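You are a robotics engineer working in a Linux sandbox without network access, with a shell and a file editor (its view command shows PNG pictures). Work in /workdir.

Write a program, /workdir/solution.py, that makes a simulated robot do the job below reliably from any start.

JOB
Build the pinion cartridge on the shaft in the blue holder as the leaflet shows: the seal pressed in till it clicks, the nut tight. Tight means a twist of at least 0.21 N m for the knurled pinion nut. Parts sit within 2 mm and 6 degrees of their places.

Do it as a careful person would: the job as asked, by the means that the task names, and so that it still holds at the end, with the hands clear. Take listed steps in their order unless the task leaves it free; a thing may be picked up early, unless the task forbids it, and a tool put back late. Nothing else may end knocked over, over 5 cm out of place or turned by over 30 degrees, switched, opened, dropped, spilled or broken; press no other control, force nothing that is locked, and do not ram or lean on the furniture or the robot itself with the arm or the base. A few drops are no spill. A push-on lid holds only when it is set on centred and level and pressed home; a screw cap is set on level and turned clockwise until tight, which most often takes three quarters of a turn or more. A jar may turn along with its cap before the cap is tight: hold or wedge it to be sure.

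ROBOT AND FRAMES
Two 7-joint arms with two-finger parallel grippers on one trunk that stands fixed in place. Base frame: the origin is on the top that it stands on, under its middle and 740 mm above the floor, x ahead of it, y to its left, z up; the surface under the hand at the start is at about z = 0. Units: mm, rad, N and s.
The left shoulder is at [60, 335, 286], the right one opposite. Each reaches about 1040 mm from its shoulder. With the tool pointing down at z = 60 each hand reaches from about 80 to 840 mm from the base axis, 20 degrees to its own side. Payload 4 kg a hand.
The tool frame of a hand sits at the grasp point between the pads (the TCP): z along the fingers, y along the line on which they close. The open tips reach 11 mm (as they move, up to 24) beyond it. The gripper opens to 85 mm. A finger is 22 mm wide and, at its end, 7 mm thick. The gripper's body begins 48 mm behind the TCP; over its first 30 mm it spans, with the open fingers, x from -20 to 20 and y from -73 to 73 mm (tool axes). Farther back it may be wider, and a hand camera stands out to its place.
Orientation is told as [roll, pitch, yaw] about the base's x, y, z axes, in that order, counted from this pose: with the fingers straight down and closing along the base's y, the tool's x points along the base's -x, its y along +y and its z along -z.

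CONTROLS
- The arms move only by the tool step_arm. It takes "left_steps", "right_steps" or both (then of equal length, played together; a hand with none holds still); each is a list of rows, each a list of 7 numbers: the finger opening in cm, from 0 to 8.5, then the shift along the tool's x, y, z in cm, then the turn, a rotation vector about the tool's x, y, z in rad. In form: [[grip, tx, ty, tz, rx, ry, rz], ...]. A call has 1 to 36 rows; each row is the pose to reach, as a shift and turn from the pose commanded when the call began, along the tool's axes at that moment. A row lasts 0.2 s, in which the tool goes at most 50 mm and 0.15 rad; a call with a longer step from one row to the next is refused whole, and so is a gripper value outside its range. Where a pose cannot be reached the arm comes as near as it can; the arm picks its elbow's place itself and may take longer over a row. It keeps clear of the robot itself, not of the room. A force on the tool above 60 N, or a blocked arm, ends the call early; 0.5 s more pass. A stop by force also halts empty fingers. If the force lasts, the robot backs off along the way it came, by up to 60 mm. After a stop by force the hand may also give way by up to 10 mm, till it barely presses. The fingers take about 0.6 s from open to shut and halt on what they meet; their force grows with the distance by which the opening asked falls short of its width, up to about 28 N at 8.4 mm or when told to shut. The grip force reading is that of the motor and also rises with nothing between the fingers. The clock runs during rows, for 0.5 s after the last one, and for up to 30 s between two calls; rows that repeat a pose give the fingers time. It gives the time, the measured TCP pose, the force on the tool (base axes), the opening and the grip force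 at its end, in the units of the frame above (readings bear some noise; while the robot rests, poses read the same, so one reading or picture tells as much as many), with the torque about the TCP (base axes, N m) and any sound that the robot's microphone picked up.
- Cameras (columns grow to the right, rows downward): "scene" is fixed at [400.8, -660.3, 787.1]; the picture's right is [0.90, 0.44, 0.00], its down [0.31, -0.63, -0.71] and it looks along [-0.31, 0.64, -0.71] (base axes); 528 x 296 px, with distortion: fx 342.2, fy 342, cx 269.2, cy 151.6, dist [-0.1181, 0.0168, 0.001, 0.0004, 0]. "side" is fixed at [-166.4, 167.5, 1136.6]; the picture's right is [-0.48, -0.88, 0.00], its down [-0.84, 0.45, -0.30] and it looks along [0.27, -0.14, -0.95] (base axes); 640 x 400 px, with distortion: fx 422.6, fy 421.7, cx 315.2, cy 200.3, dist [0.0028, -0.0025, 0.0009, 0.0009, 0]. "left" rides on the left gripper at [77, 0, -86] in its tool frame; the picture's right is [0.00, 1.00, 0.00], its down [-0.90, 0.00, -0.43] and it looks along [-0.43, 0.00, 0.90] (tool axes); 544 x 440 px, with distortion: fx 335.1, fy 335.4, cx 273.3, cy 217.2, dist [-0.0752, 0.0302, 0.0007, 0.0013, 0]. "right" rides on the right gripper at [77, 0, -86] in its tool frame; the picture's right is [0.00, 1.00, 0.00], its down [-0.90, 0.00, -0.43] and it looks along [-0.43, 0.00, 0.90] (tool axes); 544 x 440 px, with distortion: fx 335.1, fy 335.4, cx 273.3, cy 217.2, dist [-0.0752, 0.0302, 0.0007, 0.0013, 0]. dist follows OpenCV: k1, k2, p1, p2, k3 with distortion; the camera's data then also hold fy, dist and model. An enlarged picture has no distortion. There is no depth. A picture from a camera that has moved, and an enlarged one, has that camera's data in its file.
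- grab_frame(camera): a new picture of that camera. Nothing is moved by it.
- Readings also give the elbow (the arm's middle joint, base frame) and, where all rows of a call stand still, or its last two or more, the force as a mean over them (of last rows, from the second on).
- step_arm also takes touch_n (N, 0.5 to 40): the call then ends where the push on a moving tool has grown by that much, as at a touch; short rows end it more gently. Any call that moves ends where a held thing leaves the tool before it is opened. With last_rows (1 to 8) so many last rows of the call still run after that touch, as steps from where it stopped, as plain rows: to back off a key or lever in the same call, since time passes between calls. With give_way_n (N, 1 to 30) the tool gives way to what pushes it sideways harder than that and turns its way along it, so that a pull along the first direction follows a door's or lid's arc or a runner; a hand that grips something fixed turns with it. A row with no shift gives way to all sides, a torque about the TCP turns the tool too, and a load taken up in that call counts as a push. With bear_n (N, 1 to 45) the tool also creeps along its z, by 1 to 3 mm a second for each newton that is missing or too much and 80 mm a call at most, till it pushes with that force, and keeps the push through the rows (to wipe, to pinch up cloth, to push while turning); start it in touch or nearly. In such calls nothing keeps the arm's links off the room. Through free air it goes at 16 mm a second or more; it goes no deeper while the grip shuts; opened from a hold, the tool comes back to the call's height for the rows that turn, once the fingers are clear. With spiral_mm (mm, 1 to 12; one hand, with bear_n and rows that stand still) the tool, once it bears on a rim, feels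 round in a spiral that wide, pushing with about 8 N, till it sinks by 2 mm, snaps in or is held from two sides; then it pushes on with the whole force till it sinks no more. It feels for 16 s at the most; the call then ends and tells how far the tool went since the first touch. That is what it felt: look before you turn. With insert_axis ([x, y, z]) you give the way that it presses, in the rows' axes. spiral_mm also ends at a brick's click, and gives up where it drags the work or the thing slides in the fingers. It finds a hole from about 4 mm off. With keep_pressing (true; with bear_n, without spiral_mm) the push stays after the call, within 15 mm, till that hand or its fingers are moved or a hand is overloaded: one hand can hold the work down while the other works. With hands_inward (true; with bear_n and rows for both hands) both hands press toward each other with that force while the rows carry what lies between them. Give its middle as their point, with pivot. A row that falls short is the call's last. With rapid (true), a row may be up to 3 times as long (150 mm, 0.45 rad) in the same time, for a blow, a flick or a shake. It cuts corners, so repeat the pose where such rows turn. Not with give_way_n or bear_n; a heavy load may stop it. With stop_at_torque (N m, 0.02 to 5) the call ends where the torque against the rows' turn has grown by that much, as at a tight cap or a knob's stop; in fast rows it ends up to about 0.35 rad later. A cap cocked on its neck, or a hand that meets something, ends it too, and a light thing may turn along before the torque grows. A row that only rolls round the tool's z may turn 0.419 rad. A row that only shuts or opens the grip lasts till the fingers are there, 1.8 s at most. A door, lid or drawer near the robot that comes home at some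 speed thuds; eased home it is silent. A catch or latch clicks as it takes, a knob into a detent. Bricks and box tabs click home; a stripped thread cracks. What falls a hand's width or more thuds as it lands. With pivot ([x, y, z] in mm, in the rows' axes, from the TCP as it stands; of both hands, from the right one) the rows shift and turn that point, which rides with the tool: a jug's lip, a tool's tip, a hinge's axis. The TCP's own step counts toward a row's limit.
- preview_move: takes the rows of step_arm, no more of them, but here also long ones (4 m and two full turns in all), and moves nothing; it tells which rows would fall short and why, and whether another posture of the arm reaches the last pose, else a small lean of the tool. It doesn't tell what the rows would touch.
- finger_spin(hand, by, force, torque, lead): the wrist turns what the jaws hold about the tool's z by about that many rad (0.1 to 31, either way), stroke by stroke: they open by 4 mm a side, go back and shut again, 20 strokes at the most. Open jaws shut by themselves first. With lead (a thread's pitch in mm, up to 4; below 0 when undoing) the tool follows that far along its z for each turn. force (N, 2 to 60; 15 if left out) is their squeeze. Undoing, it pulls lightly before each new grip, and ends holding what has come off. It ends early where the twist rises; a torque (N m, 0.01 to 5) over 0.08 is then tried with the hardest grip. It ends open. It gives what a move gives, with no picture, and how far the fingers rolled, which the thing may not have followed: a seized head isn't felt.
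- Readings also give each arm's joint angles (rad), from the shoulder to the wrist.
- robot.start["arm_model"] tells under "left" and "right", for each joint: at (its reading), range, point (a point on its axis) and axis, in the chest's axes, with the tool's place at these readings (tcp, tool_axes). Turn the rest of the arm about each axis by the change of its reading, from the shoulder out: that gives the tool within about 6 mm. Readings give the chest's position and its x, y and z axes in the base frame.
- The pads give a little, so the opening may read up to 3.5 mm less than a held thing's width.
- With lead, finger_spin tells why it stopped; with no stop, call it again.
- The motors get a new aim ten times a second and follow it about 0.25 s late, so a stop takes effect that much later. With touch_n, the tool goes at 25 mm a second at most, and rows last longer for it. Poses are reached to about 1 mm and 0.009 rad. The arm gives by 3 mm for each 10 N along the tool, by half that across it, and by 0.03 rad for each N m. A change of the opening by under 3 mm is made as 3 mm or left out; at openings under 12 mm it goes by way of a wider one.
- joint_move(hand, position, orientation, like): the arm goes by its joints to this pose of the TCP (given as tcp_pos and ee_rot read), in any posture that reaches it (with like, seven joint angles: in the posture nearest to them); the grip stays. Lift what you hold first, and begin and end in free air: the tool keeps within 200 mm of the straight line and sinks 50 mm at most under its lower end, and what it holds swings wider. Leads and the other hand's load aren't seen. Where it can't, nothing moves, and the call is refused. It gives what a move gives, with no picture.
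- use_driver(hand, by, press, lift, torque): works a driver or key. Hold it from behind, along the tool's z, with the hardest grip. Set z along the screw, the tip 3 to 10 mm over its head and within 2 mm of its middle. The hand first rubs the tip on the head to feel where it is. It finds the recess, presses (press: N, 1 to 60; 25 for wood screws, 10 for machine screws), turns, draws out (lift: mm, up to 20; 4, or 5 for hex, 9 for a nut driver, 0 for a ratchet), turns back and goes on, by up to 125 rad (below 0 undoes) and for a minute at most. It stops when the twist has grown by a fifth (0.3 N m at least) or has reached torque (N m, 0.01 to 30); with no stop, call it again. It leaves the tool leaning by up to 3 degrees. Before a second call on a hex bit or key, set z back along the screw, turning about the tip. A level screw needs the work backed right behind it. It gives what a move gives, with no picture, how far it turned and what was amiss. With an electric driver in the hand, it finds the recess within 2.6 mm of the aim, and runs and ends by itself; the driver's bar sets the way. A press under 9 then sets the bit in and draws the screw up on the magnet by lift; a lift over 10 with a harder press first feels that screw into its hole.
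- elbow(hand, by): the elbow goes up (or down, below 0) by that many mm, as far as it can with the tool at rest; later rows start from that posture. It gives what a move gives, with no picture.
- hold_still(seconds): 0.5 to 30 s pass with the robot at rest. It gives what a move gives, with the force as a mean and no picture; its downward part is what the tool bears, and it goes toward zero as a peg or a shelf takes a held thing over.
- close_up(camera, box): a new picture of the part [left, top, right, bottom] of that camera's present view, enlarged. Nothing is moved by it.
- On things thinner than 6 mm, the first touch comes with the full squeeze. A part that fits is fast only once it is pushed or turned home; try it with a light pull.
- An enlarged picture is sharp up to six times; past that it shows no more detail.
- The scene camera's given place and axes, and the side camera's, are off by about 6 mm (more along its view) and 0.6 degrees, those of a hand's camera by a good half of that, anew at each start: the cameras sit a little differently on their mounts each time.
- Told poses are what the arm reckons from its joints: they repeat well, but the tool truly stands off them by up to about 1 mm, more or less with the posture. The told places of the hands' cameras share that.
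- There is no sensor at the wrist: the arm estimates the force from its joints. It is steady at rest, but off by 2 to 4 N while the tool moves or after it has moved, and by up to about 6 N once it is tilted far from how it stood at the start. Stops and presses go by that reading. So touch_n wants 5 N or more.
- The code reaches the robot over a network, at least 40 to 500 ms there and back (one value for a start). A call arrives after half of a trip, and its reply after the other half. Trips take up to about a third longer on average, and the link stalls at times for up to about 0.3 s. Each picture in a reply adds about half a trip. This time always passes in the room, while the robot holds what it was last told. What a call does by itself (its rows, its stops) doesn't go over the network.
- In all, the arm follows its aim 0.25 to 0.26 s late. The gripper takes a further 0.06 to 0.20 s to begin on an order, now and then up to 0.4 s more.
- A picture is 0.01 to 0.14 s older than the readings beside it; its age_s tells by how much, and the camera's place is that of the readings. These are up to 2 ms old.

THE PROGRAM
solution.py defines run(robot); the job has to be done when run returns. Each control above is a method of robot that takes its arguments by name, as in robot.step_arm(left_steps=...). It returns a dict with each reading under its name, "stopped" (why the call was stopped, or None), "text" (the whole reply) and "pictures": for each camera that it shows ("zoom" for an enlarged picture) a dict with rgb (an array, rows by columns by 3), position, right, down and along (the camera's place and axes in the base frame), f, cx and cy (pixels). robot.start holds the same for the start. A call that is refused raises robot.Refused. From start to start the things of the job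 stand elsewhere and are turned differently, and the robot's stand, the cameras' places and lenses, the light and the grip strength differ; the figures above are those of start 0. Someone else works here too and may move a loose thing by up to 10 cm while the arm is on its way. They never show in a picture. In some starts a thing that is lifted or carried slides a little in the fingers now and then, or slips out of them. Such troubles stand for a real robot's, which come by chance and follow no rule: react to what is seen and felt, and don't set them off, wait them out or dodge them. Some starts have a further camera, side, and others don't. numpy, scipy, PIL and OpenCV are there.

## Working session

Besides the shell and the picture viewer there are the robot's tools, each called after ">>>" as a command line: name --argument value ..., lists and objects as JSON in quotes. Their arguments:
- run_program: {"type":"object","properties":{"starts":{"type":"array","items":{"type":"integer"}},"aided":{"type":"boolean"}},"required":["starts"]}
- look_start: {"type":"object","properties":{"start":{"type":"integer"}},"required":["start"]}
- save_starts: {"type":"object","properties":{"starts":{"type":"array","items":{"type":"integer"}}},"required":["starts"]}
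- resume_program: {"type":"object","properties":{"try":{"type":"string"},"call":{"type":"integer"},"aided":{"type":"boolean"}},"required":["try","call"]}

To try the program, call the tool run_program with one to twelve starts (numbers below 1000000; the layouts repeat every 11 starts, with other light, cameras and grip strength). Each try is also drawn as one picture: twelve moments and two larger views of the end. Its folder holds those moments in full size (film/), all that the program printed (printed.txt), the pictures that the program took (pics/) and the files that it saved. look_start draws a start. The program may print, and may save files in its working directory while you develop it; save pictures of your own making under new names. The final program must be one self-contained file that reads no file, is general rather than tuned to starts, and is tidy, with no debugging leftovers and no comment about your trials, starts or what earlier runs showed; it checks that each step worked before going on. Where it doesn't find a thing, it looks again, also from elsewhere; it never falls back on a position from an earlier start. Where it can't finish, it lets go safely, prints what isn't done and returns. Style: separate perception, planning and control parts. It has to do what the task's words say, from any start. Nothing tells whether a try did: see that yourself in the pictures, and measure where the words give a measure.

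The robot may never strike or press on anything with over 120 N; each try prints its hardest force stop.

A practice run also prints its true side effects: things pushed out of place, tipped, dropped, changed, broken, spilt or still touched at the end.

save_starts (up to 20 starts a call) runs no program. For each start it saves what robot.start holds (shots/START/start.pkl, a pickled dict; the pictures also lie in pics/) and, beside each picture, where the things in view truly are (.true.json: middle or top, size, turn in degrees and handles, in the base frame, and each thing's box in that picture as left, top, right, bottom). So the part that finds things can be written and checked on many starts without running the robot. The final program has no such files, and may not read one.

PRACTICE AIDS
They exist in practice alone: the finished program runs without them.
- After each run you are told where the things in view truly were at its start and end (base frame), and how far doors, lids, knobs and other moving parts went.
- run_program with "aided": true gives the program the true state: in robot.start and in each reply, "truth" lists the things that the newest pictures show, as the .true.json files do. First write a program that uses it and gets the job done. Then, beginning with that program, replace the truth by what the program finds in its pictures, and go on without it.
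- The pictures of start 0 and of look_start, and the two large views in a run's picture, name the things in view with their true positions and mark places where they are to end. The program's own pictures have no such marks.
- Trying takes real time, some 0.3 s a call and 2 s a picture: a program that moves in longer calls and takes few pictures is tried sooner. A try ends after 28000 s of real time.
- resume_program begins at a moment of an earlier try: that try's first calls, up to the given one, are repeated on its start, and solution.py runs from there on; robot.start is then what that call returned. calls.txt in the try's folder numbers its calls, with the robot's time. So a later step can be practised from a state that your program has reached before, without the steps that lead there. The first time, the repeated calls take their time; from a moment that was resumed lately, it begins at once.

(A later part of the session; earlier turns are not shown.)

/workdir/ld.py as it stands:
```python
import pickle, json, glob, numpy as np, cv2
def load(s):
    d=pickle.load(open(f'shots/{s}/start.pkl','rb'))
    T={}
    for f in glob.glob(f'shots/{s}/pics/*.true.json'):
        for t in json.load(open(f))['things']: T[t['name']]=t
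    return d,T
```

View /workdir/m.png

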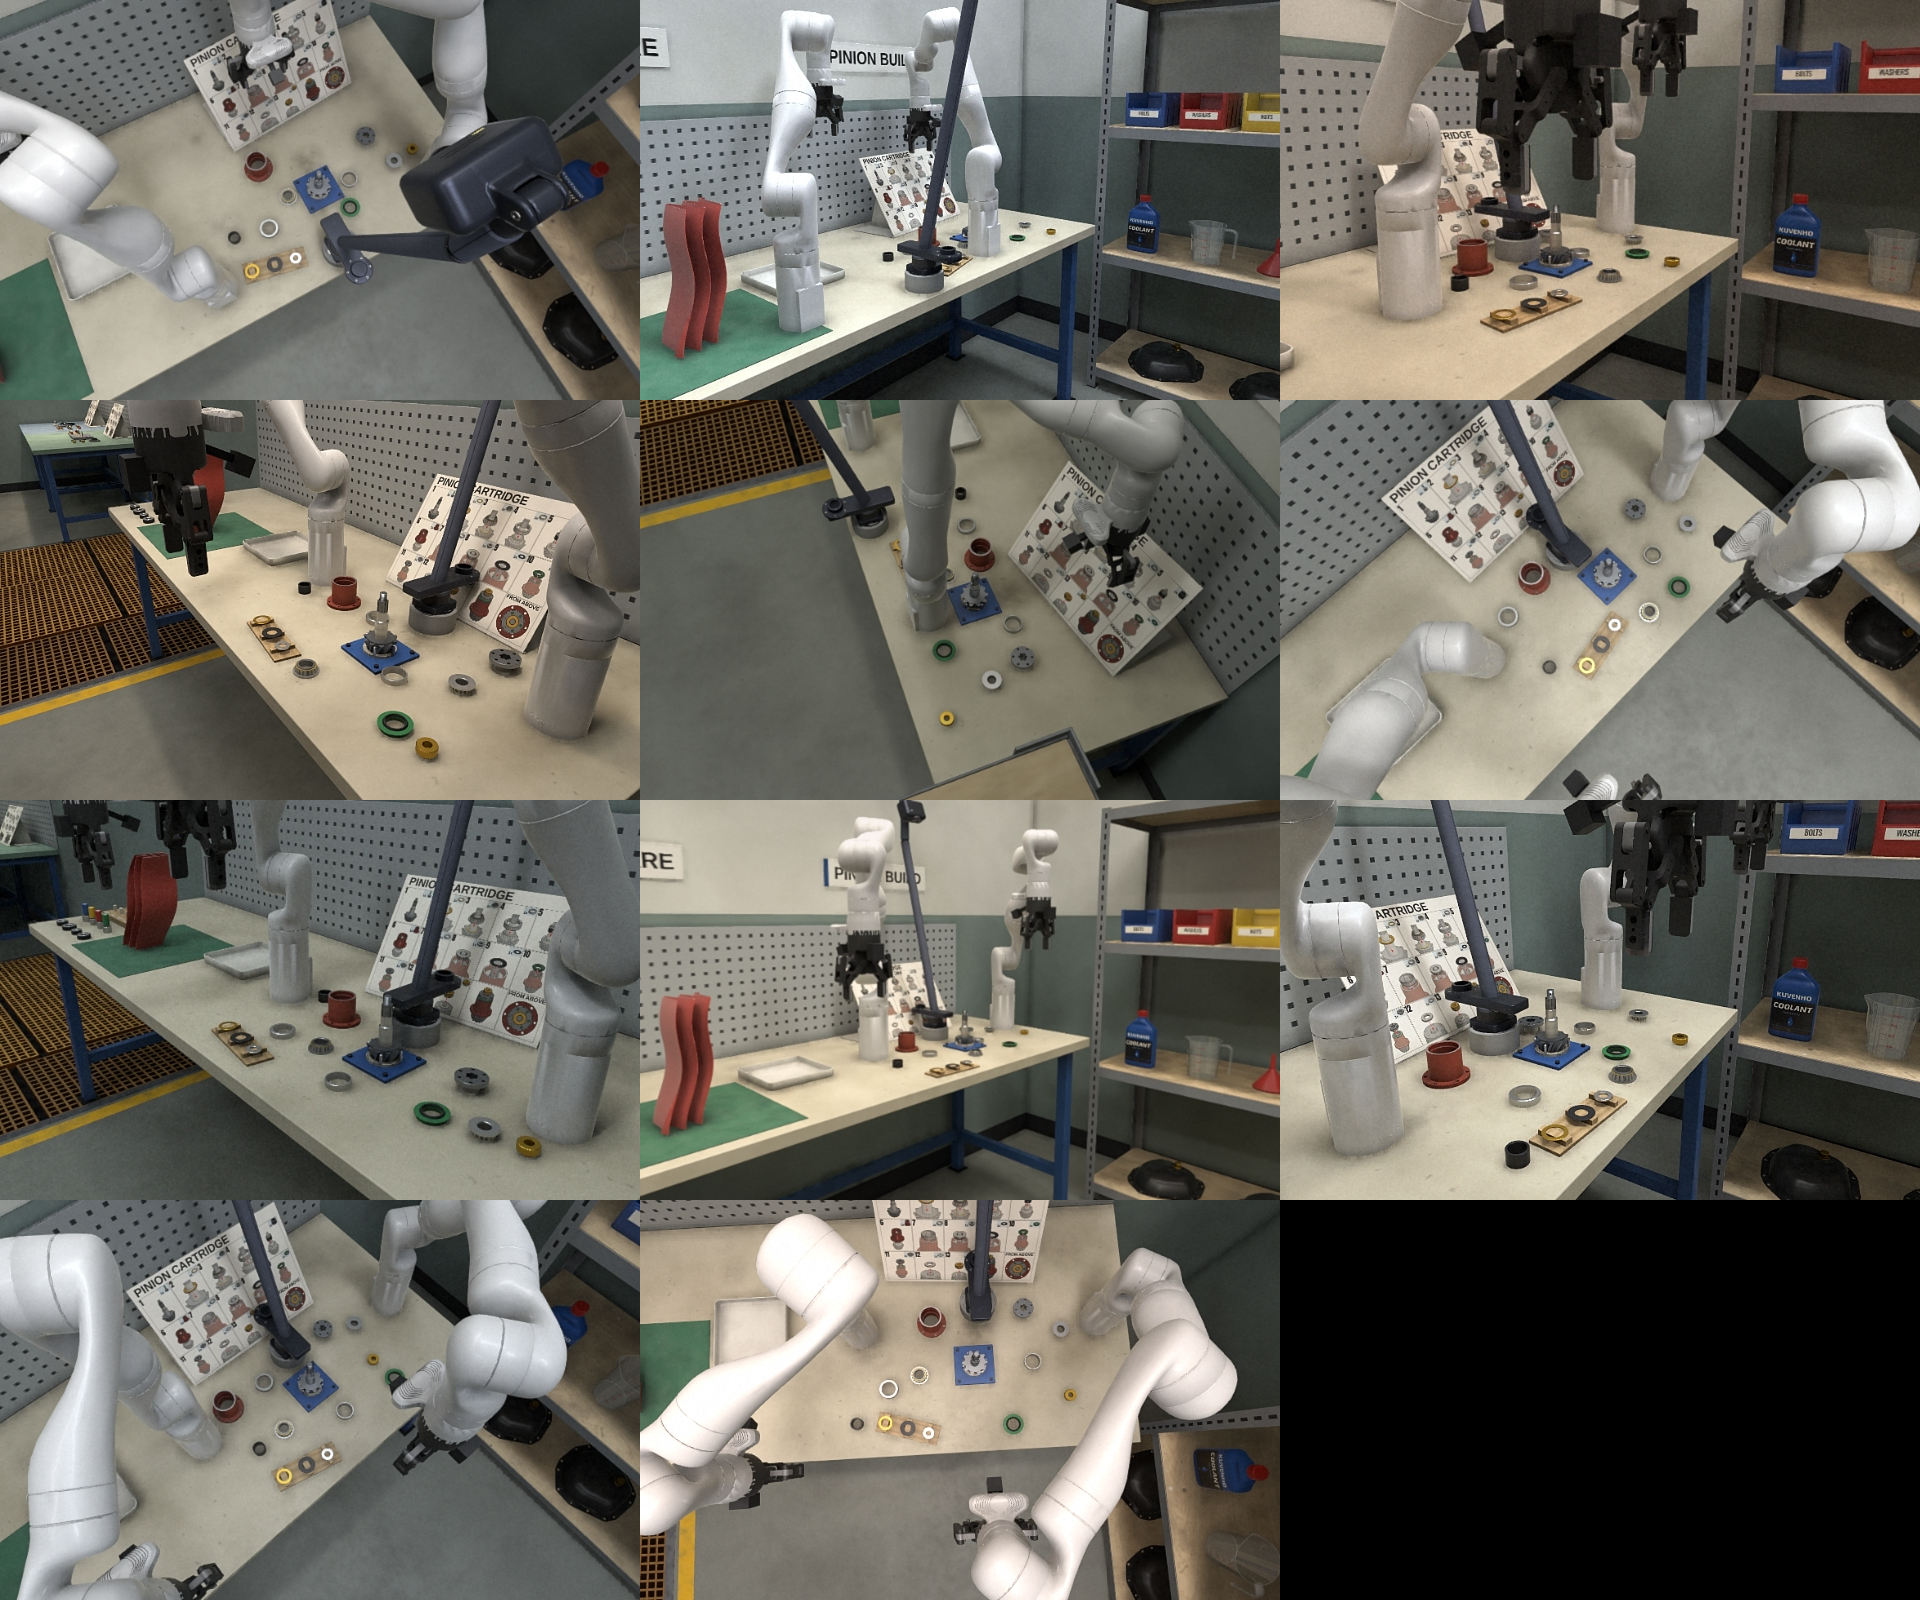

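>>> run_program --starts '[0]' --aided true

```text
start 0: the program ran to its end; ended at 3 s after 5 calls; force stops 0; side effects: none; picture: runs/002_start0/film.png
truly, at the start (base frame, mm): brass depth shim middle [57.0, 237.0, 16.0], turned -101.0 degrees; large bearing cone middle [201.0, 56.0, 8.0], turned -56.0 degrees; large bearing cup middle [142.0, 145.0, 7.0], turned -68.0 degrees; black spacer sleeve middle [163.0, 240.0, 11.0], turned -126.0 degrees; red bearing cage middle [319.0, 92.0, 30.0], turned -87.0 degrees; small bearing cup middle [164.0, -121.0, 6.0], turned -93.0 degrees; small bearing cone middle [151.0, -262.0, 8.0], turned -102.0 degrees; black oil slinger middle [45.0, 176.0, 16.0], turned -101.0 degrees; splined drive flange middle [255.0, -227.0, 13.0], turned -62.0 degrees; pinion washer middle [33.0, 119.0, 17.0], turned -101.0 degrees; green oil seal middle [90.0, -81.0, 6.0], turned -75.0 degrees; knurled pinion nut middle [158.0, -329.0, 8.0], turned -62.0 degrees; pinion leaflet middle [514.0, -67.0, 133.0], turned -84.0 degrees; pinion shaft middle [180.0, -30.0, 70.0], turned -90.0 degrees; white tray middle [305.0, 585.0, 13.0], turned -90.0 degrees
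truly, at the end (base frame, mm): brass depth shim middle [57.0, 237.0, 16.0], turned -101.0 degrees; large bearing cone middle [201.0, 56.0, 8.0], turned -56.0 degrees; large bearing cup middle [142.0, 145.0, 7.0], turned -68.0 degrees; black spacer sleeve middle [163.0, 240.0, 11.0], turned -126.0 degrees; red bearing cage middle [319.0, 92.0, 30.0], turned -87.0 degrees; small bearing cup middle [164.0, -121.0, 6.0], turned -93.0 degrees; small bearing cone middle [151.0, -262.0, 8.0], turned -102.0 degrees; black oil slinger middle [45.0, 176.0, 16.0], turned -101.0 degrees; splined drive flange middle [255.0, -227.0, 13.0], turned -62.0 degrees; pinion washer middle [33.0, 119.0, 17.0], turned -101.0 degrees; green oil seal middle [90.0, -81.0, 6.0], turned -75.0 degrees; knurled pinion nut middle [158.0, -329.0, 8.0], turned -62.0 degrees; pinion leaflet middle [514.0, -67.0, 133.0], turned -84.0 degrees; white tray middle [305.0, 585.0, 13.0], turned -90.0 degrees; pinion shaft middle [180.0, -30.0, 70.0], turned -90.0 degrees
1.40 times; it has an f, cx and cy of its own
{'position': array([299.4,   5.9, 412.8]), 'right': array([ 5.0e-04,  1.0e+00, -5.2e-03]), 'down': array([0.9023, 0.0019, 0.431 ]), 'along': array([ 0.431 , -0.0049, -0.9023]), 'f': 470.7, 'cx': 406.1, 'cy': 113.4, 'age_s': 0.028} (442, 544, 3)
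time_s: 2.5
left_tcp_pos: [394.5, 487.5, 374.6]
left_ee_rot: [0.0, 0.0, 0.0]
left_ft_force: [-0.1, 0.0, -0.1]
left_moment: [0.01, -0.02, 0.03]
left_gripper_width: 85.1
left_grip_force: 0.1
left_joint angles: [-0.005, 0.134, 0.518, 1.511, -0.066, 1.515, -2.618]
left_elbow: [118.9, 337.0, 701.9]
right_tcp_pos: [376.8, -75.0, 390.6]
right_ee_rot: [-0.003, -0.002, -0.003]
right_ft_force: [-1.4, -0.3, -0.1]
right_moment: [-0.09, -0.25, -0.07]
right_gripper_width: 85.1
right_grip_force: 0.0
right_joint angles: [0.684, 0.222, 0.009, 1.337, 0.002, 1.585, 2.463]
right_elbow: [135.0, -276.0, 695.9]
right joints allow a turn about the tool's z of: [5.76, -0.698]
chest position: [0.0, -0.2, 285.7]
chest axes: [[1.0, 0.0, 0.0], [0.0, 1.0, 0.0], [0.0, 0.0, 1.0]]
dict_keys(['stopped', 'text', 'time_s', 'left_tcp_pos', 'left_ee_rot', 'left_ft_force', 'left_moment', 'left_gripper_width', 'left_grip_force', 'left_joint angles', 'left_elbow', 'right_tcp_pos', 'right_ee_rot', 'right_ft_force', 'right_moment', 'right_gripper_width', 'right_grip_force', 'right_joint angles', 'right_elbow', "right joints allow a turn about the tool's z of", 'chest position', 'chest axes', 'truth', 'pictures']) dict_keys([])
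taken
dict_keys(['stopped', 'text', 'taken', 'truth', 'pictures']) dict_keys(['right'])
['Refused', '__class__', '__delattr__', '__dict__', '__dir__', '__doc__', '__eq__', '__firstlineno__', '__format__', '__ge__', '__getattr__', '__getattribute__', '__getstate__', '__gt__', '__hash__', '__init__', '__init_subclass__', '__le__', '__lt__', '__module__', '__ne__', '__new__', '__reduce__', '__reduce_ex__', '__repr__', '__setattr__', '__sizeof__', '__static_attributes__', '__str__', '__subclasshook__', '__weakref__', '_answer', '_n', 'start']
```

```bash
cd /workdir; ls -R runs/002_start0; cat runs/002_start0/calls.txt; python3 -c "
import cv2,glob,numpy as np
for f in sorted(glob.glob('runs/002_start0/pics/*zoom.png')):
    im=cv2.imread(f); print(f,im.shape)
"
```

```text
runs/002_start0:
calls.txt
film
film.png
pics
printed.txt
solution.py

runs/002_start0/film:
00_0s.png
01_0s.png
02_0s.png
03_0s.png
04_0s.png
05_0s.png
06_3s.png
07_3s.png
08_3s.png
09_3s.png
10_3s.png
11_3s.png

runs/002_start0/pics:
000_left.json
000_left.png
000_right.json
000_right.png
000_scene.json
000_scene.png
000_side.json
000_side.png
001_zoom.json
001_zoom.png
002_zoom.json
002_zoom.png
003_zoom.json
003_zoom.png
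005_right.json
005_right.png
1 0.1 s close_up
2 0.2 s close_up
3 0.3 s close_up
4 2.5 s step_arm
5 2.6 s grab_frame
runs/002_start0/pics/001_zoom.png (442, 544, 3)
runs/002_start0/pics/002_zoom.png (442, 544, 3)
runs/002_start0/pics/003_zoom.png (296, 528, 3)
```

View /workdir/runs/002_start0/film.png

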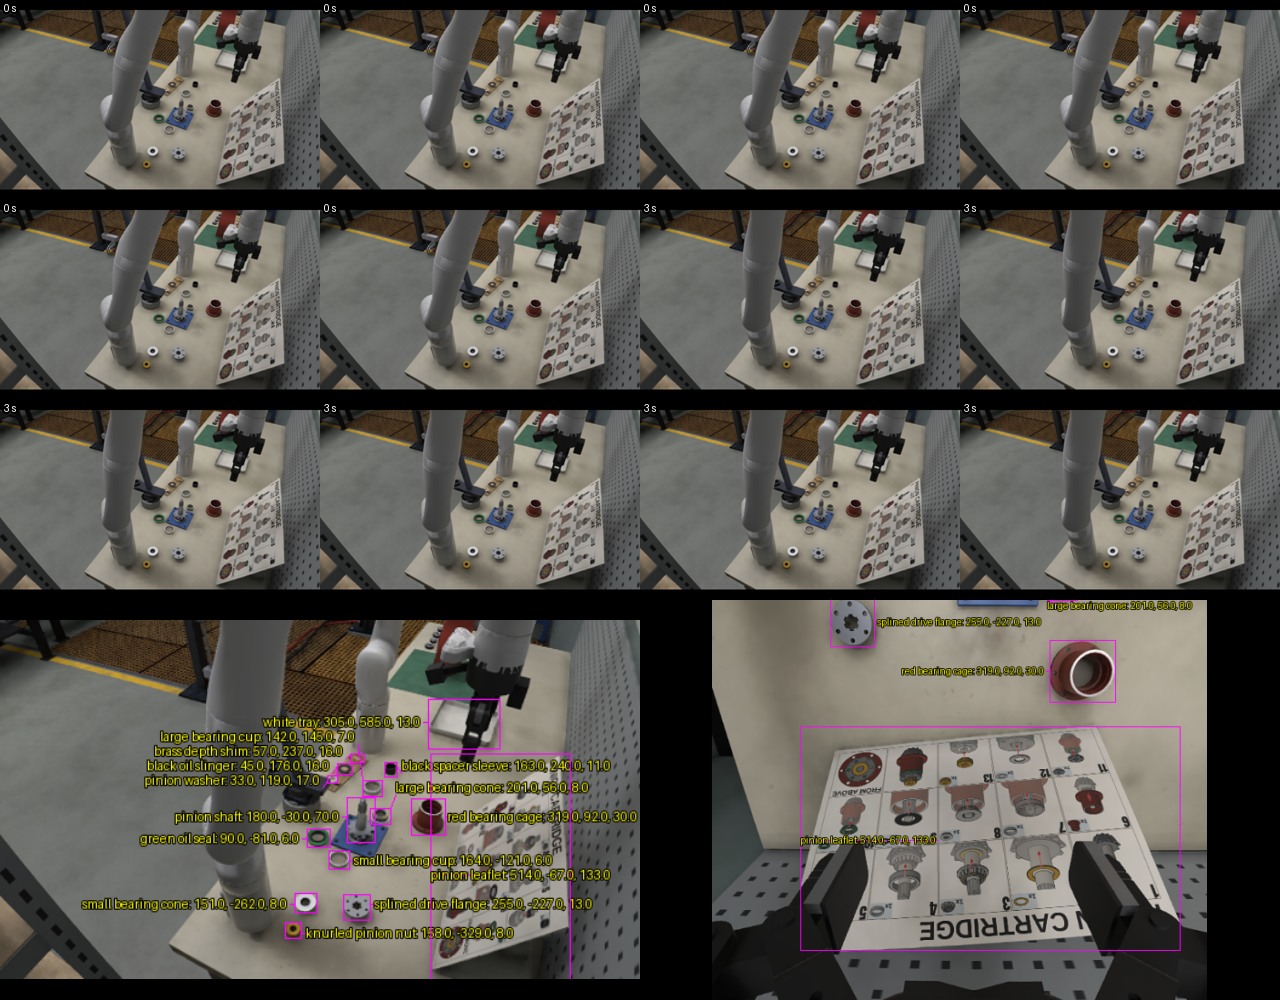

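```bash
cd /workdir; cat > solution.py <<'E'
import numpy as np, cv2
def run(robot):
    r=robot.step_arm(right_steps=[[8.5,-i*0.4,-i,-i*0.8,0,0,0] for i in range(1,9)])
    r=robot.grab_frame(camera='right')
    for y in (90,170,250):
        for x in (90,190,290,380):
            robot.close_up(camera='right',box=[x,y,x+124,y+100])
E
```

```text
(no output)
```

>>> run_program --starts '[0]' --aided true

```text
start 0: the program ran to its end; ended at 4 s after 14 calls; force stops 0; side effects: none; picture: runs/003_start0/film.png
truly, at the start (base frame, mm): brass depth shim middle [57.0, 237.0, 16.0], turned -101.0 degrees; large bearing cone middle [201.0, 56.0, 8.0], turned -56.0 degrees; large bearing cup middle [142.0, 145.0, 7.0], turned -68.0 degrees; black spacer sleeve middle [163.0, 240.0, 11.0], turned -126.0 degrees; red bearing cage middle [319.0, 92.0, 30.0], turned -87.0 degrees; small bearing cup middle [164.0, -121.0, 6.0], turned -93.0 degrees; small bearing cone middle [151.0, -262.0, 8.0], turned -102.0 degrees; black oil slinger middle [45.0, 176.0, 16.0], turned -101.0 degrees; splined drive flange middle [255.0, -227.0, 13.0], turned -62.0 degrees; pinion washer middle [33.0, 119.0, 17.0], turned -101.0 degrees; green oil seal middle [90.0, -81.0, 6.0], turned -75.0 degrees; knurled pinion nut middle [158.0, -329.0, 8.0], turned -62.0 degrees; pinion leaflet middle [514.0, -67.0, 133.0], turned -84.0 degrees; pinion shaft middle [180.0, -30.0, 70.0], turned -90.0 degrees; white tray middle [305.0, 585.0, 13.0], turned -90.0 degrees
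truly, at the end (base frame, mm): brass depth shim middle [57.0, 237.0, 16.0], turned -101.0 degrees; large bearing cone middle [201.0, 56.0, 8.0], turned -56.0 degrees; large bearing cup middle [142.0, 145.0, 7.0], turned -68.0 degrees; black spacer sleeve middle [163.0, 240.0, 11.0], turned -126.0 degrees; red bearing cage middle [319.0, 92.0, 30.0], turned -87.0 degrees; small bearing cup middle [164.0, -121.0, 6.0], turned -93.0 degrees; small bearing cone middle [151.0, -262.0, 8.0], turned -102.0 degrees; black oil slinger middle [45.0, 176.0, 16.0], turned -101.0 degrees; splined drive flange middle [255.0, -227.0, 13.0], turned -62.0 degrees; pinion washer middle [33.0, 119.0, 17.0], turned -101.0 degrees; green oil seal middle [90.0, -81.0, 6.0], turned -75.0 degrees; knurled pinion nut middle [158.0, -329.0, 8.0], turned -62.0 degrees; pinion leaflet middle [514.0, -67.0, 133.0], turned -84.0 degrees; white tray middle [305.0, 585.0, 13.0], turned -90.0 degrees; pinion shaft middle [180.0, -30.0, 70.0], turned -90.0 degrees
```

```bash
cd /workdir; python3 -c "
import cv2,glob,numpy as np
ims=[cv2.imread(f) for f in sorted(glob.glob('runs/003_start0/pics/*zoom.png'))]
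m=np.vstack([np.hstack(ims[i*4:i*4+4]) for i in range(3)])[::-1,::-1]
cv2.imwrite('m.png',m)
"
```

```text
(no output)
```

View /workdir/m.png

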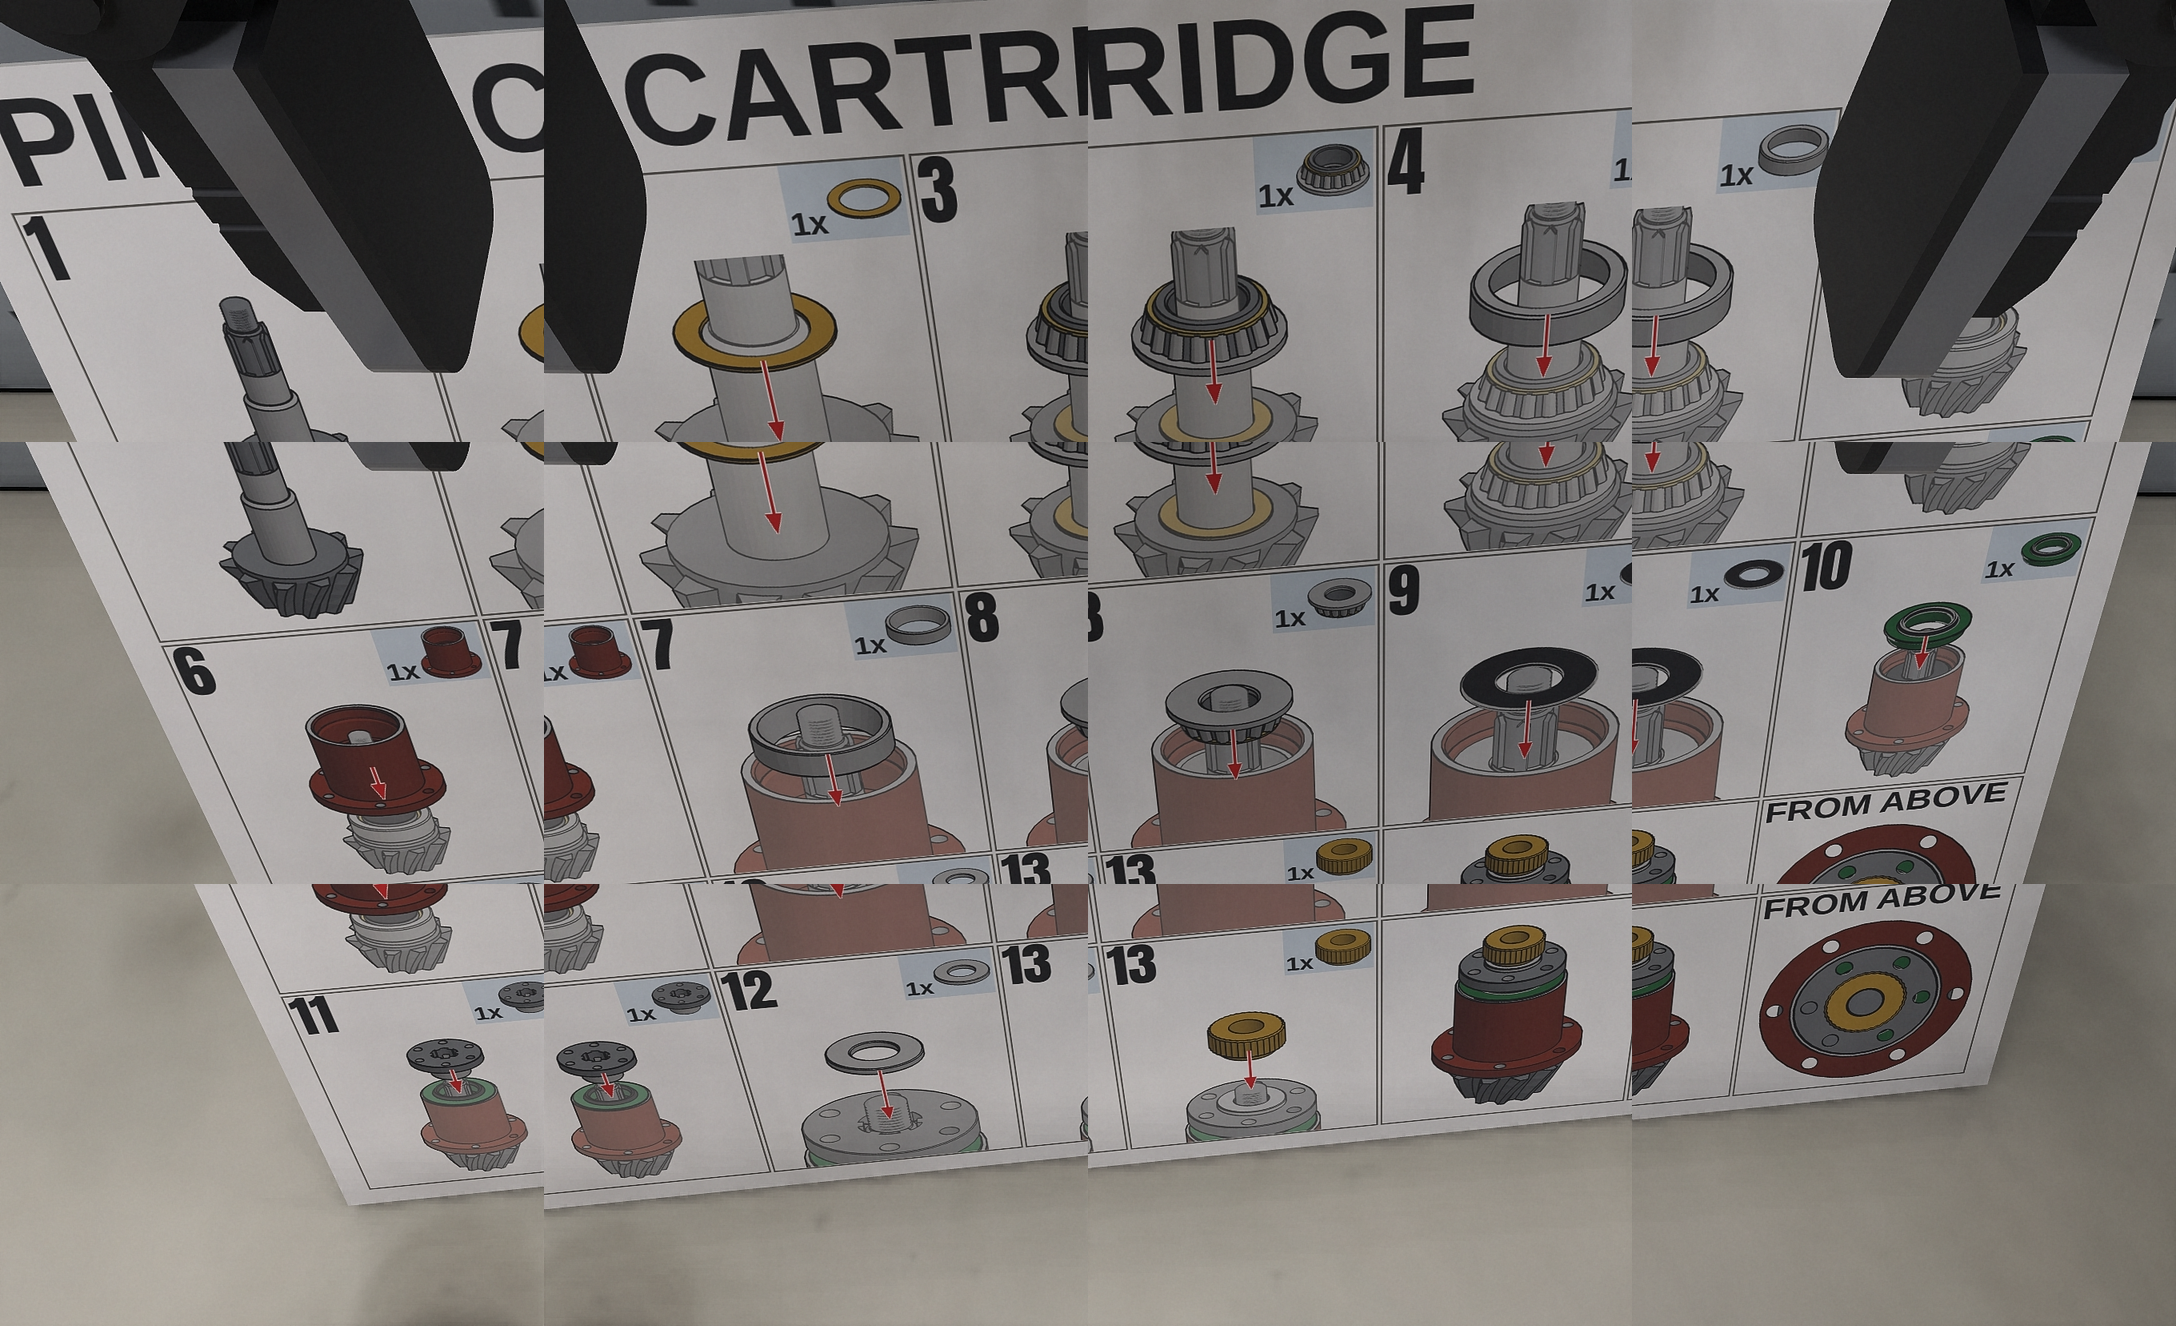

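```bash
cd /workdir; cat > base.py <<'E'
import numpy as np, cv2, time, re
from scipy.spatial.transform import Rotation as Rot
R0=np.diag([-1.,1.,-1.])
def rpy_to_R(r): return Rot.from_euler('xyz',r).as_matrix()@R0
def R_to_rpy(R): return Rot.from_matrix(R@R0.T).as_euler('xyz')
def Rz(a): return Rot.from_rotvec([0,0,a]).as_matrix()
def Ry(a): return Rot.from_rotvec([0,a,0]).as_matrix()
def down(yaw,tilt=0.): return Rz(yaw)@R0@Ry(tilt)
class Bot:
    def __init__(s,robot):
        s.r=robot; s.st=robot.start; s.grip={h:min(8.5,robot.start[h+'_gripper_width']/10) for h in('left','right')}; s.truth={}
        s.note(robot.start)
    def note(s,r):
        if 'left_tcp_pos' in r: s.st=r
        t=r.get('truth')
        if t:
            for x in (t['things'] if isinstance(t,dict) else t): s.truth[x['name']]=x
        return r
    def pose(s,h): return np.array(s.st[h+'_tcp_pos'],float),rpy_to_R(s.st[h+'_ee_rot'])
    def rows(s,h,way,grip=None,step=40.,rstep=.13):
        p0,Q0=s.pose(h); g=s.grip[h] if grip is None else grip
        rows=[]; p,Q=p0,Q0
        for p1,Q1 in way:
            p1=np.array(p1,float); rv=Rot.from_matrix(Q.T@Q1).as_rotvec()
            n=int(max(1,np.ceil(np.linalg.norm(p1-p)/step),np.ceil(np.linalg.norm(rv)/rstep)))
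            for i in range(1,n+1):
                pp=p+(p1-p)*i/n; QQ=Q@Rot.from_rotvec(rv*i/n).as_matrix()
                rows.append([g,*(Q0.T@(pp-p0)/10),*Rot.from_matrix(Q0.T@QQ).as_rotvec()])
            p,Q=p1,Q1
        return [[float(v) for v in r] for r in rows]
    def go(s,h,way,grip=None,step=40.,rstep=.13,**k):
        rows=s.rows(h,way,grip,step,rstep)
        if grip is not None: s.grip[h]=grip
        r=s.note(s.r.step_arm(**{h+'_steps':rows[:36]},**k))
        if len(rows)>36 and not r['stopped']: return s.go(h,way[-1:],None,step,rstep,**k)
        return r
    def show(s,h,tag=''):
        r=s.st; print(tag,h,r['time_s'],r[h+'_tcp_pos'],r[h+'_ee_rot'],'F',r[h+'_ft_force'],'M',r[h+'_moment'],'w',r[h+'_gripper_width'],r[h+'_grip_force'],'q',r[h+'_joint angles'],r['stopped'])
    def pic(s,c): return s.note(s.r.grab_frame(camera=c))['pictures'][c]
    def zoom(s,c,box): return s.note(s.r.close_up(camera=c,box=[int(round(b)) for b in box]))['pictures']['zoom']
def project(pic,P):
    P=np.atleast_2d(P)-pic['position']
    x=P@pic['right']; y=P@pic['down']; z=P@pic['along']; x=x/z; y=y/z
    if pic.get('dist') is not None:
        k1,k2,p1,p2,k3=pic['dist']; r2=x*x+y*y; d=1+k1*r2+k2*r2*r2+k3*r2**3
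        x,y=x*d+2*p1*x*y+p2*(r2+2*x*x),y*d+p1*(r2+2*y*y)+2*p2*x*y
    return np.stack([pic['f']*x+pic['cx'],pic.get('fy',pic['f'])*y+pic['cy']],-1)
E
python3 -c "
from ld import *; from base import *
np.set_printoptions(precision=4,suppress=True)
for s in range(11):
    d,T=load(s)
    for h in ('left','right'):
        p=d['pictures'][h]; R=rpy_to_R(d[h+'_ee_rot'])
        C=np.array([p['right'],p['down'],p['along']]).T
        print(s,h,(R.T@(p['position']-d[h+'_tcp_pos'])).round(1),R.T@C[:,2],R.T@C[:,0],p['f'],p['cx'],p['cy'],p['dist'], d[h+'_joint angles'])
"
cat base.py > solution.py; cat >> solution.py <<'E'
def run(robot):
    b=Bot(robot)
    print(type(robot.start['truth']), str(robot.start['truth'])[:300])
    h='right'
    for tgt,yaw in (([158,-329,10],0),([158,-329,10],1.5),([151,-262,10],0),([33,119,20],0),([180,-30,100],3.0),([180,-30,100],-1.5)):
        p,Q=b.pose(h)
        rows=b.rows(h,[([tgt[0],tgt[1],200],down(yaw)),(tgt,down(yaw))],step=1000,rstep=4)
        r=robot.preview_move(right_steps=rows)
        print(tgt,yaw,{k:v for k,v in r.items() if k not in('truth',)})
E
```

```text
0 left [ 75.5  -0.9 -86.4] [-0.4296 -0.0017  0.903 ] [0.     1.     0.0019] 335.1 273.3 217.2 [-0.0752  0.0302  0.0007  0.0013  0.    ] [-0.005, 0.134, 0.518, 1.511, -0.066, 1.515, -2.618]
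0 right [ 77.3   0.3 -86.2] [-0.4294 -0.0017  0.9031] [0.0012 1.     0.0025] 335.1 273.3 217.2 [-0.0752  0.0302  0.0007  0.0013  0.    ] [0.808, 0.367, -0.007, 1.34, 0.007, 1.436, 2.325]
1 left [ 77.1   1.3 -86.6] [-0.4304  0.0002  0.9027] [-0.001   1.     -0.0007] 335.1 273.3 217.2 [-0.0752  0.0302  0.0007  0.0013  0.    ] [0.813, 0.59, 0.14, 0.843, -0.079, 1.712, 2.435]
1 right [ 76.8  -0.9 -85.9] [-0.431  -0.0001  0.9024] [-0.0004  1.     -0.0001] 335.1 273.3 217.2 [-0.0752  0.0302  0.0007  0.0013  0.    ] [0.264, 0.314, 0.808, 1.648, -0.236, 1.281, -2.553]
2 left [ 78.2   1.  -86.2] [-0.4305  0.0004  0.9026] [ 0.0006  1.     -0.0002] 335.1 273.3 217.2 [-0.0752  0.0302  0.0007  0.0013  0.    ] [0.717, 0.503, -0.368, 1.068, 0.175, 1.6, 2.103]
2 right [ 76.3  -0.3 -86.3] [-0.4307 -0.0001  0.9025] [-0.0012  1.     -0.0005] 335.1 273.3 217.2 [-0.0752  0.0302  0.0007  0.0013  0.    ] [0.045, 0.468, 0.728, 1.44, -0.311, 1.353, -2.443]
3 left [ 77.9  -0.6 -86.5] [-0.4296  0.0012  0.9031] [-0.0004  1.     -0.0015] 335.1 273.3 217.2 [-0.0752  0.0302  0.0007  0.0013  0.    ] [0.243, 0.611, -0.471, 1.101, 0.265, 1.485, 2.482]
3 right [ 76.2   0.5 -86.3] [-0.4292  0.0004  0.9032] [-0.0004  1.     -0.0007] 335.1 273.3 217.2 [-0.0752  0.0302  0.0007  0.0013  0.    ] [1.906, -0.696, 1.267, 1.768, 0.66, 1.609, 2.452]
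4 left [ 77.   -1.4 -86.2] [-0.4299 -0.0009  0.9029] [0.0003 1.     0.0011] 335.1 273.3 217.2 [-0.0752  0.0302  0.0007  0.0013  0.    ] [0.834, 0.661, 0.042, 0.853, -0.026, 1.627, 2.339]
4 right [ 76.9   0.8 -86.5] [-0.4297 -0.0023  0.9029] [-0.0013  1.      0.0019] 335.1 273.3 217.2 [-0.0752  0.0302  0.0007  0.0013  0.    ] [-0.162, 0.084, 0.459, 1.644, -0.037, 1.422, -2.517]
5 left [ 77.6  -0.6 -86.3] [-0.431   0.0004  0.9024] [ 0.0005  1.     -0.0002] 335.1 273.3 217.2 [-0.0752  0.0302  0.0007  0.0013  0.    ] [0.422, 0.188, -0.288, 1.51, 0.054, 1.452, 2.429]
5 right [ 76.5   0.5 -86.2] [-0.4307 -0.0008  0.9025] [-0.0005  1.      0.0007] 335.1 273.3 217.2 [-0.0752  0.0302  0.0007  0.0013  0.    ] [-0.794, 0.55, -1.45, 1.487, 0.545, 1.58, 2.512]
6 left [ 75.9   0.6 -86.3] [-0.4309 -0.0002  0.9025] [-0.0003  1.      0.0001] 335.1 273.3 217.2 [-0.0752  0.0302  0.0007  0.0013  0.    ] [0.585, 0.49, -0.154, 0.998, 0.073, 1.658, 2.428]
6 right [ 77.3  -0.1 -85.9] [-0.4306 -0.0011  0.9025] [-0.0002  1.      0.0011] 335.1 273.3 217.2 [-0.0752  0.0302  0.0007  0.0013  0.    ] [0.318, 0.237, 0.819, 1.679, -0.18, 1.302, -2.608]
7 left [ 76.5  -1.6 -86.3] [-0.4318 -0.0003  0.9019] [0.0004 1.     0.0004] 335.1 273.3 217.2 [-0.0752  0.0302  0.0007  0.0013  0.    ] [0.545, 0.546, -0.319, 0.963, 0.164, 1.653, 2.334]
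7 right [ 77.2   0.5 -86.1] [-0.4307  0.0002  0.9025] [0.0005 1.     0.0001] 335.1 273.3 217.2 [-0.0752  0.0302  0.0007  0.0013  0.    ] [-0.555, 0.396, 0.208, 1.47, -0.084, 1.285, -2.37]
8 left [ 76.3   1.9 -86.2] [-0.4298 -0.0011  0.903 ] [-0.0009  1.      0.0006] 335.1 273.3 217.2 [-0.0752  0.0302  0.0007  0.0013  0.    ] [0.356, 0.389, -0.335, 1.199, 0.126, 1.573, 2.475]
8 right [ 77.1  -0.8 -86.1] [-0.4307  0.0008  0.9025] [ 0.0008  1.     -0.0005] 335.1 273.3 217.2 [-0.0752  0.0302  0.0007  0.0013  0.    ] [-0.667, 0.592, -1.396, 1.468, 0.581, 1.559, 2.438]
9 left [ 78.3  -1.1 -86.4] [-0.4313 -0.0009  0.9022] [0.0009 1.     0.0015] 335.1 273.3 217.2 [-0.0752  0.0302  0.0007  0.0013  0.    ] [0.539, 0.658, -0.565, 0.827, 0.339, 1.726, 2.19]
9 right [ 76.3   0.3 -86.5] [-0.431  -0.0011  0.9024] [0.0001 1.     0.0013] 335.1 273.3 217.2 [-0.0752  0.0302  0.0007  0.0013  0.    ] [0.023, 0.152, 0.588, 1.717, -0.087, 1.299, -2.559]
10 left [ 74.8   0.2 -86.5] [-0.4293 -0.0018  0.9032] [-0.002   1.      0.0012] 335.1 273.3 217.2 [-0.0752  0.0302  0.0007  0.0013  0.    ] [0.506, 0.763, -0.335, 0.792, 0.23, 1.614, 2.4]
10 right [ 77.7  -0.1 -86.1] [-0.4303 -0.0008  0.9026] [-0.0021  1.     -0.0001] 335.1 273.3 217.2 [-0.0752  0.0302  0.0007  0.0013  0.    ] [0.73, 0.433, 1.477, 1.714, -0.435, 1.401, -2.325]
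```

>>> run_program --starts '[0]' --aided true

```text
start 0: the program ran to its end; ended at 0 s after 6 calls; force stops 0; side effects: none; picture: runs/004_start0/film.png
truly, at the start (base frame, mm): brass depth shim middle [57.0, 237.0, 16.0], turned -101.0 degrees; large bearing cone middle [201.0, 56.0, 8.0], turned -56.0 degrees; large bearing cup middle [142.0, 145.0, 7.0], turned -68.0 degrees; black spacer sleeve middle [163.0, 240.0, 11.0], turned -126.0 degrees; red bearing cage middle [319.0, 92.0, 30.0], turned -87.0 degrees; small bearing cup middle [164.0, -121.0, 6.0], turned -93.0 degrees; small bearing cone middle [151.0, -262.0, 8.0], turned -102.0 degrees; black oil slinger middle [45.0, 176.0, 16.0], turned -101.0 degrees; splined drive flange middle [255.0, -227.0, 13.0], turned -62.0 degrees; pinion washer middle [33.0, 119.0, 17.0], turned -101.0 degrees; green oil seal middle [90.0, -81.0, 6.0], turned -75.0 degrees; knurled pinion nut middle [158.0, -329.0, 8.0], turned -62.0 degrees; pinion leaflet middle [514.0, -67.0, 133.0], turned -84.0 degrees; pinion shaft middle [180.0, -30.0, 70.0], turned -90.0 degrees; white tray middle [305.0, 585.0, 13.0], turned -90.0 degrees
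truly, at the end (base frame, mm): brass depth shim middle [57.0, 237.0, 16.0], turned -101.0 degrees; large bearing cone middle [201.0, 56.0, 8.0], turned -56.0 degrees; large bearing cup middle [142.0, 145.0, 7.0], turned -68.0 degrees; black spacer sleeve middle [163.0, 240.0, 11.0], turned -126.0 degrees; red bearing cage middle [319.0, 92.0, 30.0], turned -87.0 degrees; small bearing cup middle [164.0, -121.0, 6.0], turned -93.0 degrees; small bearing cone middle [151.0, -262.0, 8.0], turned -102.0 degrees; black oil slinger middle [45.0, 176.0, 16.0], turned -101.0 degrees; splined drive flange middle [255.0, -227.0, 13.0], turned -62.0 degrees; pinion washer middle [33.0, 119.0, 17.0], turned -101.0 degrees; green oil seal middle [90.0, -81.0, 6.0], turned -75.0 degrees; knurled pinion nut middle [158.0, -329.0, 8.0], turned -62.0 degrees; pinion leaflet middle [514.0, -67.0, 133.0], turned -84.0 degrees; pinion shaft middle [180.0, -30.0, 70.0], turned -90.0 degrees; white tray middle [305.0, 585.0, 13.0], turned -90.0 degrees
<class 'list'> [{'name': 'brass depth shim', 'centre': [57.0, 237.0, 16.0], 'size': [38.0, 38.0, 1.0], 'yaw': -101.0, 'tilt': 0, 'foot_top_z': [15.0, 16.0]}, {'name': 'large bearing cone', 'centre': [201.0, 56.0, 8.0], 'size': [50.0, 50.0, 16.0], 'yaw': -56.0, 'tilt': 0, 'foot_top_z': [0.0, 16.0]}, {'name': 'large
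[158, -329, 10] 0 {'stopped': None, 'text': "right hand would fall short: row 1, 2 (row 1: the arm would meet the robot's body; short by 61.0 mm and 0.0 rad; no clear posture reaches the last pose from here; it does with the tool turned by [0.0, 0.524, 0.0] rad about the base axes)", 'right hand would fall short': "row 1, 2 (row 1: the arm would meet the robot's body; short by 61.0 mm and 0.0 rad; no clear posture reaches the last pose from here; it does with the tool turned by [0.0, 0.524, 0.0] rad about the base axes)", 'pictures': {}}
[158, -329, 10] 1.5 {'stopped': None, 'text': "right hand would fall short: row 1, 2 (row 1: the arm would meet the robot's body; short by 50.0 mm and 0.175 rad; no clear posture reaches the last pose from here)", 'right hand would fall short': "row 1, 2 (row 1: the arm would meet the robot's body; short by 50.0 mm and 0.175 rad; no clear posture reaches the last pose from here)", 'pictures': {}}
[151, -262, 10] 0 {'stopped': None, 'text': "right hand would fall short: row 1, 2 (row 1: the arm would meet the robot's body; short by 12.0 mm and 0.0 rad; no clear posture reaches the last pose from here; it does with the tool turned by [-0.524, 0.0, 0.0] rad about the base axes)", 'right hand would fall short': "row 1, 2 (row 1: the arm would meet the robot's body; short by 12.0 mm and 0.0 rad; no clear posture reaches the last pose from here; it does with the tool turned by [-0.524, 0.0, 0.0] rad about the base axes)", 'pictures': {}}
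[33, 119, 20] 0 {'stopped': None, 'text': 'every row is in reach', 'every row is in reach': '', 'pictures': {}}
[180, -30, 100] 3.0 {'stopped': None, 'text': 'right hand would fall short: row 1, 2 (row 1: joint 6, 7 at its end (1 is at the shoulder); short by 43.0 mm and 0.576 rad; another posture of the arm reaches the last pose)', 'right hand would fall short': 'row 1, 2 (row 1: joint 6, 7 at its end (1 is at the shoulder); short by 43.0 mm and 0.576 rad; another posture of the arm reaches the last pose)', 'pictures': {}}
[180, -30, 100] -1.5 {'stopped': None, 'text': 'every row is in reach', 'every row is in reach': '', 'pictures': {}}
```

```bash
cd /workdir; cat $(ls -d runs/* | tail -1)/printed.txt
```

```text
<class 'list'> [{'name': 'brass depth shim', 'centre': [57.0, 237.0, 16.0], 'size': [38.0, 38.0, 1.0], 'yaw': -101.0, 'tilt': 0, 'foot_top_z': [15.0, 16.0]}, {'name': 'large bearing cone', 'centre': [201.0, 56.0, 8.0], 'size': [50.0, 50.0, 16.0], 'yaw': -56.0, 'tilt': 0, 'foot_top_z': [0.0, 16.0]}, {'name': 'large
[158, -329, 10] 0 {'stopped': None, 'text': "right hand would fall short: row 1, 2 (row 1: the arm would meet the robot's body; short by 61.0 mm and 0.0 rad; no clear posture reaches the last pose from here; it does with the tool turned by [0.0, 0.524, 0.0] rad about the base axes)", 'right hand would fall short': "row 1, 2 (row 1: the arm would meet the robot's body; short by 61.0 mm and 0.0 rad; no clear posture reaches the last pose from here; it does with the tool turned by [0.0, 0.524, 0.0] rad about the base axes)", 'pictures': {}}
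[158, -329, 10] 1.5 {'stopped': None, 'text': "right hand would fall short: row 1, 2 (row 1: the arm would meet the robot's body; short by 50.0 mm and 0.175 rad; no clear posture reaches the last pose from here)", 'right hand would fall short': "row 1, 2 (row 1: the arm would meet the robot's body; short by 50.0 mm and 0.175 rad; no clear posture reaches the last pose from here)", 'pictures': {}}
[151, -262, 10] 0 {'stopped': None, 'text': "right hand would fall short: row 1, 2 (row 1: the arm would meet the robot's body; short by 12.0 mm and 0.0 rad; no clear posture reaches the last pose from here; it does with the tool turned by [-0.524, 0.0, 0.0] rad about the base axes)", 'right hand would fall short': "row 1, 2 (row 1: the arm would meet the robot's body; short by 12.0 mm and 0.0 rad; no clear posture reaches the last pose from here; it does with the tool turned by [-0.524, 0.0, 0.0] rad about the base axes)", 'pictures': {}}
[33, 119, 20] 0 {'stopped': None, 'text': 'every row is in reach', 'every row is in reach': '', 'pictures': {}}
[180, -30, 100] 3.0 {'stopped': None, 'text': 'right hand would fall short: row 1, 2 (row 1: joint 6, 7 at its end (1 is at the shoulder); short by 43.0 mm and 0.576 rad; another posture of the arm reaches the last pose)', 'right hand would fall short': 'row 1, 2 (row 1: joint 6, 7 at its end (1 is at the shoulder); short by 43.0 mm and 0.576 rad; another posture of the arm reaches the last pose)', 'pictures': {}}
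[180, -30, 100] -1.5 {'stopped': None, 'text': 'every row is in reach', 'every row is in reach': '', 'pictures': {}}
```

```bash
cd /workdir; cat >> base.py <<'E'
CAM_P=np.array([77.,0,-86.2]); CAM_R=np.array([[0,1,0],[-.9026,0,-.4305],[-.4305,0,.9026]]).T
def look_pose(target,dist,off_vertical,yaw):
    Q=down(yaw,0); Q=Q@Ry(-(np.radians(off_vertical)-np.radians(25.5)))
    c=np.array(target,float)-Q@CAM_R[:,2]*dist
    return c-Q@CAM_P,Q
def zoom_at(b,h,P,half):
    p,Q=b.pose(h); d=(Q@CAM_R).T@(np.array(P)-p-Q@CAM_P)
    u=273.3+335*d[0]/d[2]; v=217.2+335*d[1]/d[2]; r=max(37,335*half/d[2])
    return b.zoom(h,[u-r*1.236,v-r,u+r*1.236,v+r])
E
cat base.py > solution.py; cat >> solution.py <<'E'
import pickle
def run(robot):
    b=Bot(robot); out={}
    T={k:np.array(v['centre']) for k,v in b.truth.items()}
    def shots(h,name,P,half,views):
        for dist,ov,yaw in views:
            p,Q=look_pose(P,dist,ov,yaw)
            b.go(h,[(p,Q)]); b.go(h,[(p,Q)]); b.show(h,name)
            out[(name,ov)]=zoom_at(b,h,P,half)
    h='right'
    S=T['pinion shaft']
    shots(h,'shaft',S+[0,0,0],75,[(300,70,1.57)])
    shots(h,'shafttop',S+[0,0,35],36,[(265,70,1.57)])
    shots(h,'shaftlow',S+[0,0,-25],40,[(290,68,1.57)])
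    shots(h,'shaftabove',S+[0,0,50],30,[(200,10,1.57)])
    for n,half in (('large bearing cone',30),('large bearing cup',30),('black spacer sleeve',24),('brass depth shim',30),('black oil slinger',30),('pinion washer',30),('red bearing cage',50)):
        shots(h,n,T[n],half,[(250,5,1.57),(330,55,1.57)] if 'cage' not in n else [(270,5,1.57),(330,50,1.57)])
    b.go(h,[([330,-150,300],down(1.0)),([380,-400,350],down(0))])
    h='left'
    b.go(h,[([300,100,330],down(-1.0))])
    for n,half in (('small bearing cup',30),('green oil seal',34),('splined drive flange',34),('small bearing cone',30),('knurled pinion nut',24)):
        yaw=-1.57 if n not in('green oil seal','small bearing cone') else -2.0
        shots(h,n,T[n],half,[(290,5,yaw),(380,55,yaw)])
    pickle.dump(out,open('geo1.pkl','wb'))
E
```

```text
(no output)
```

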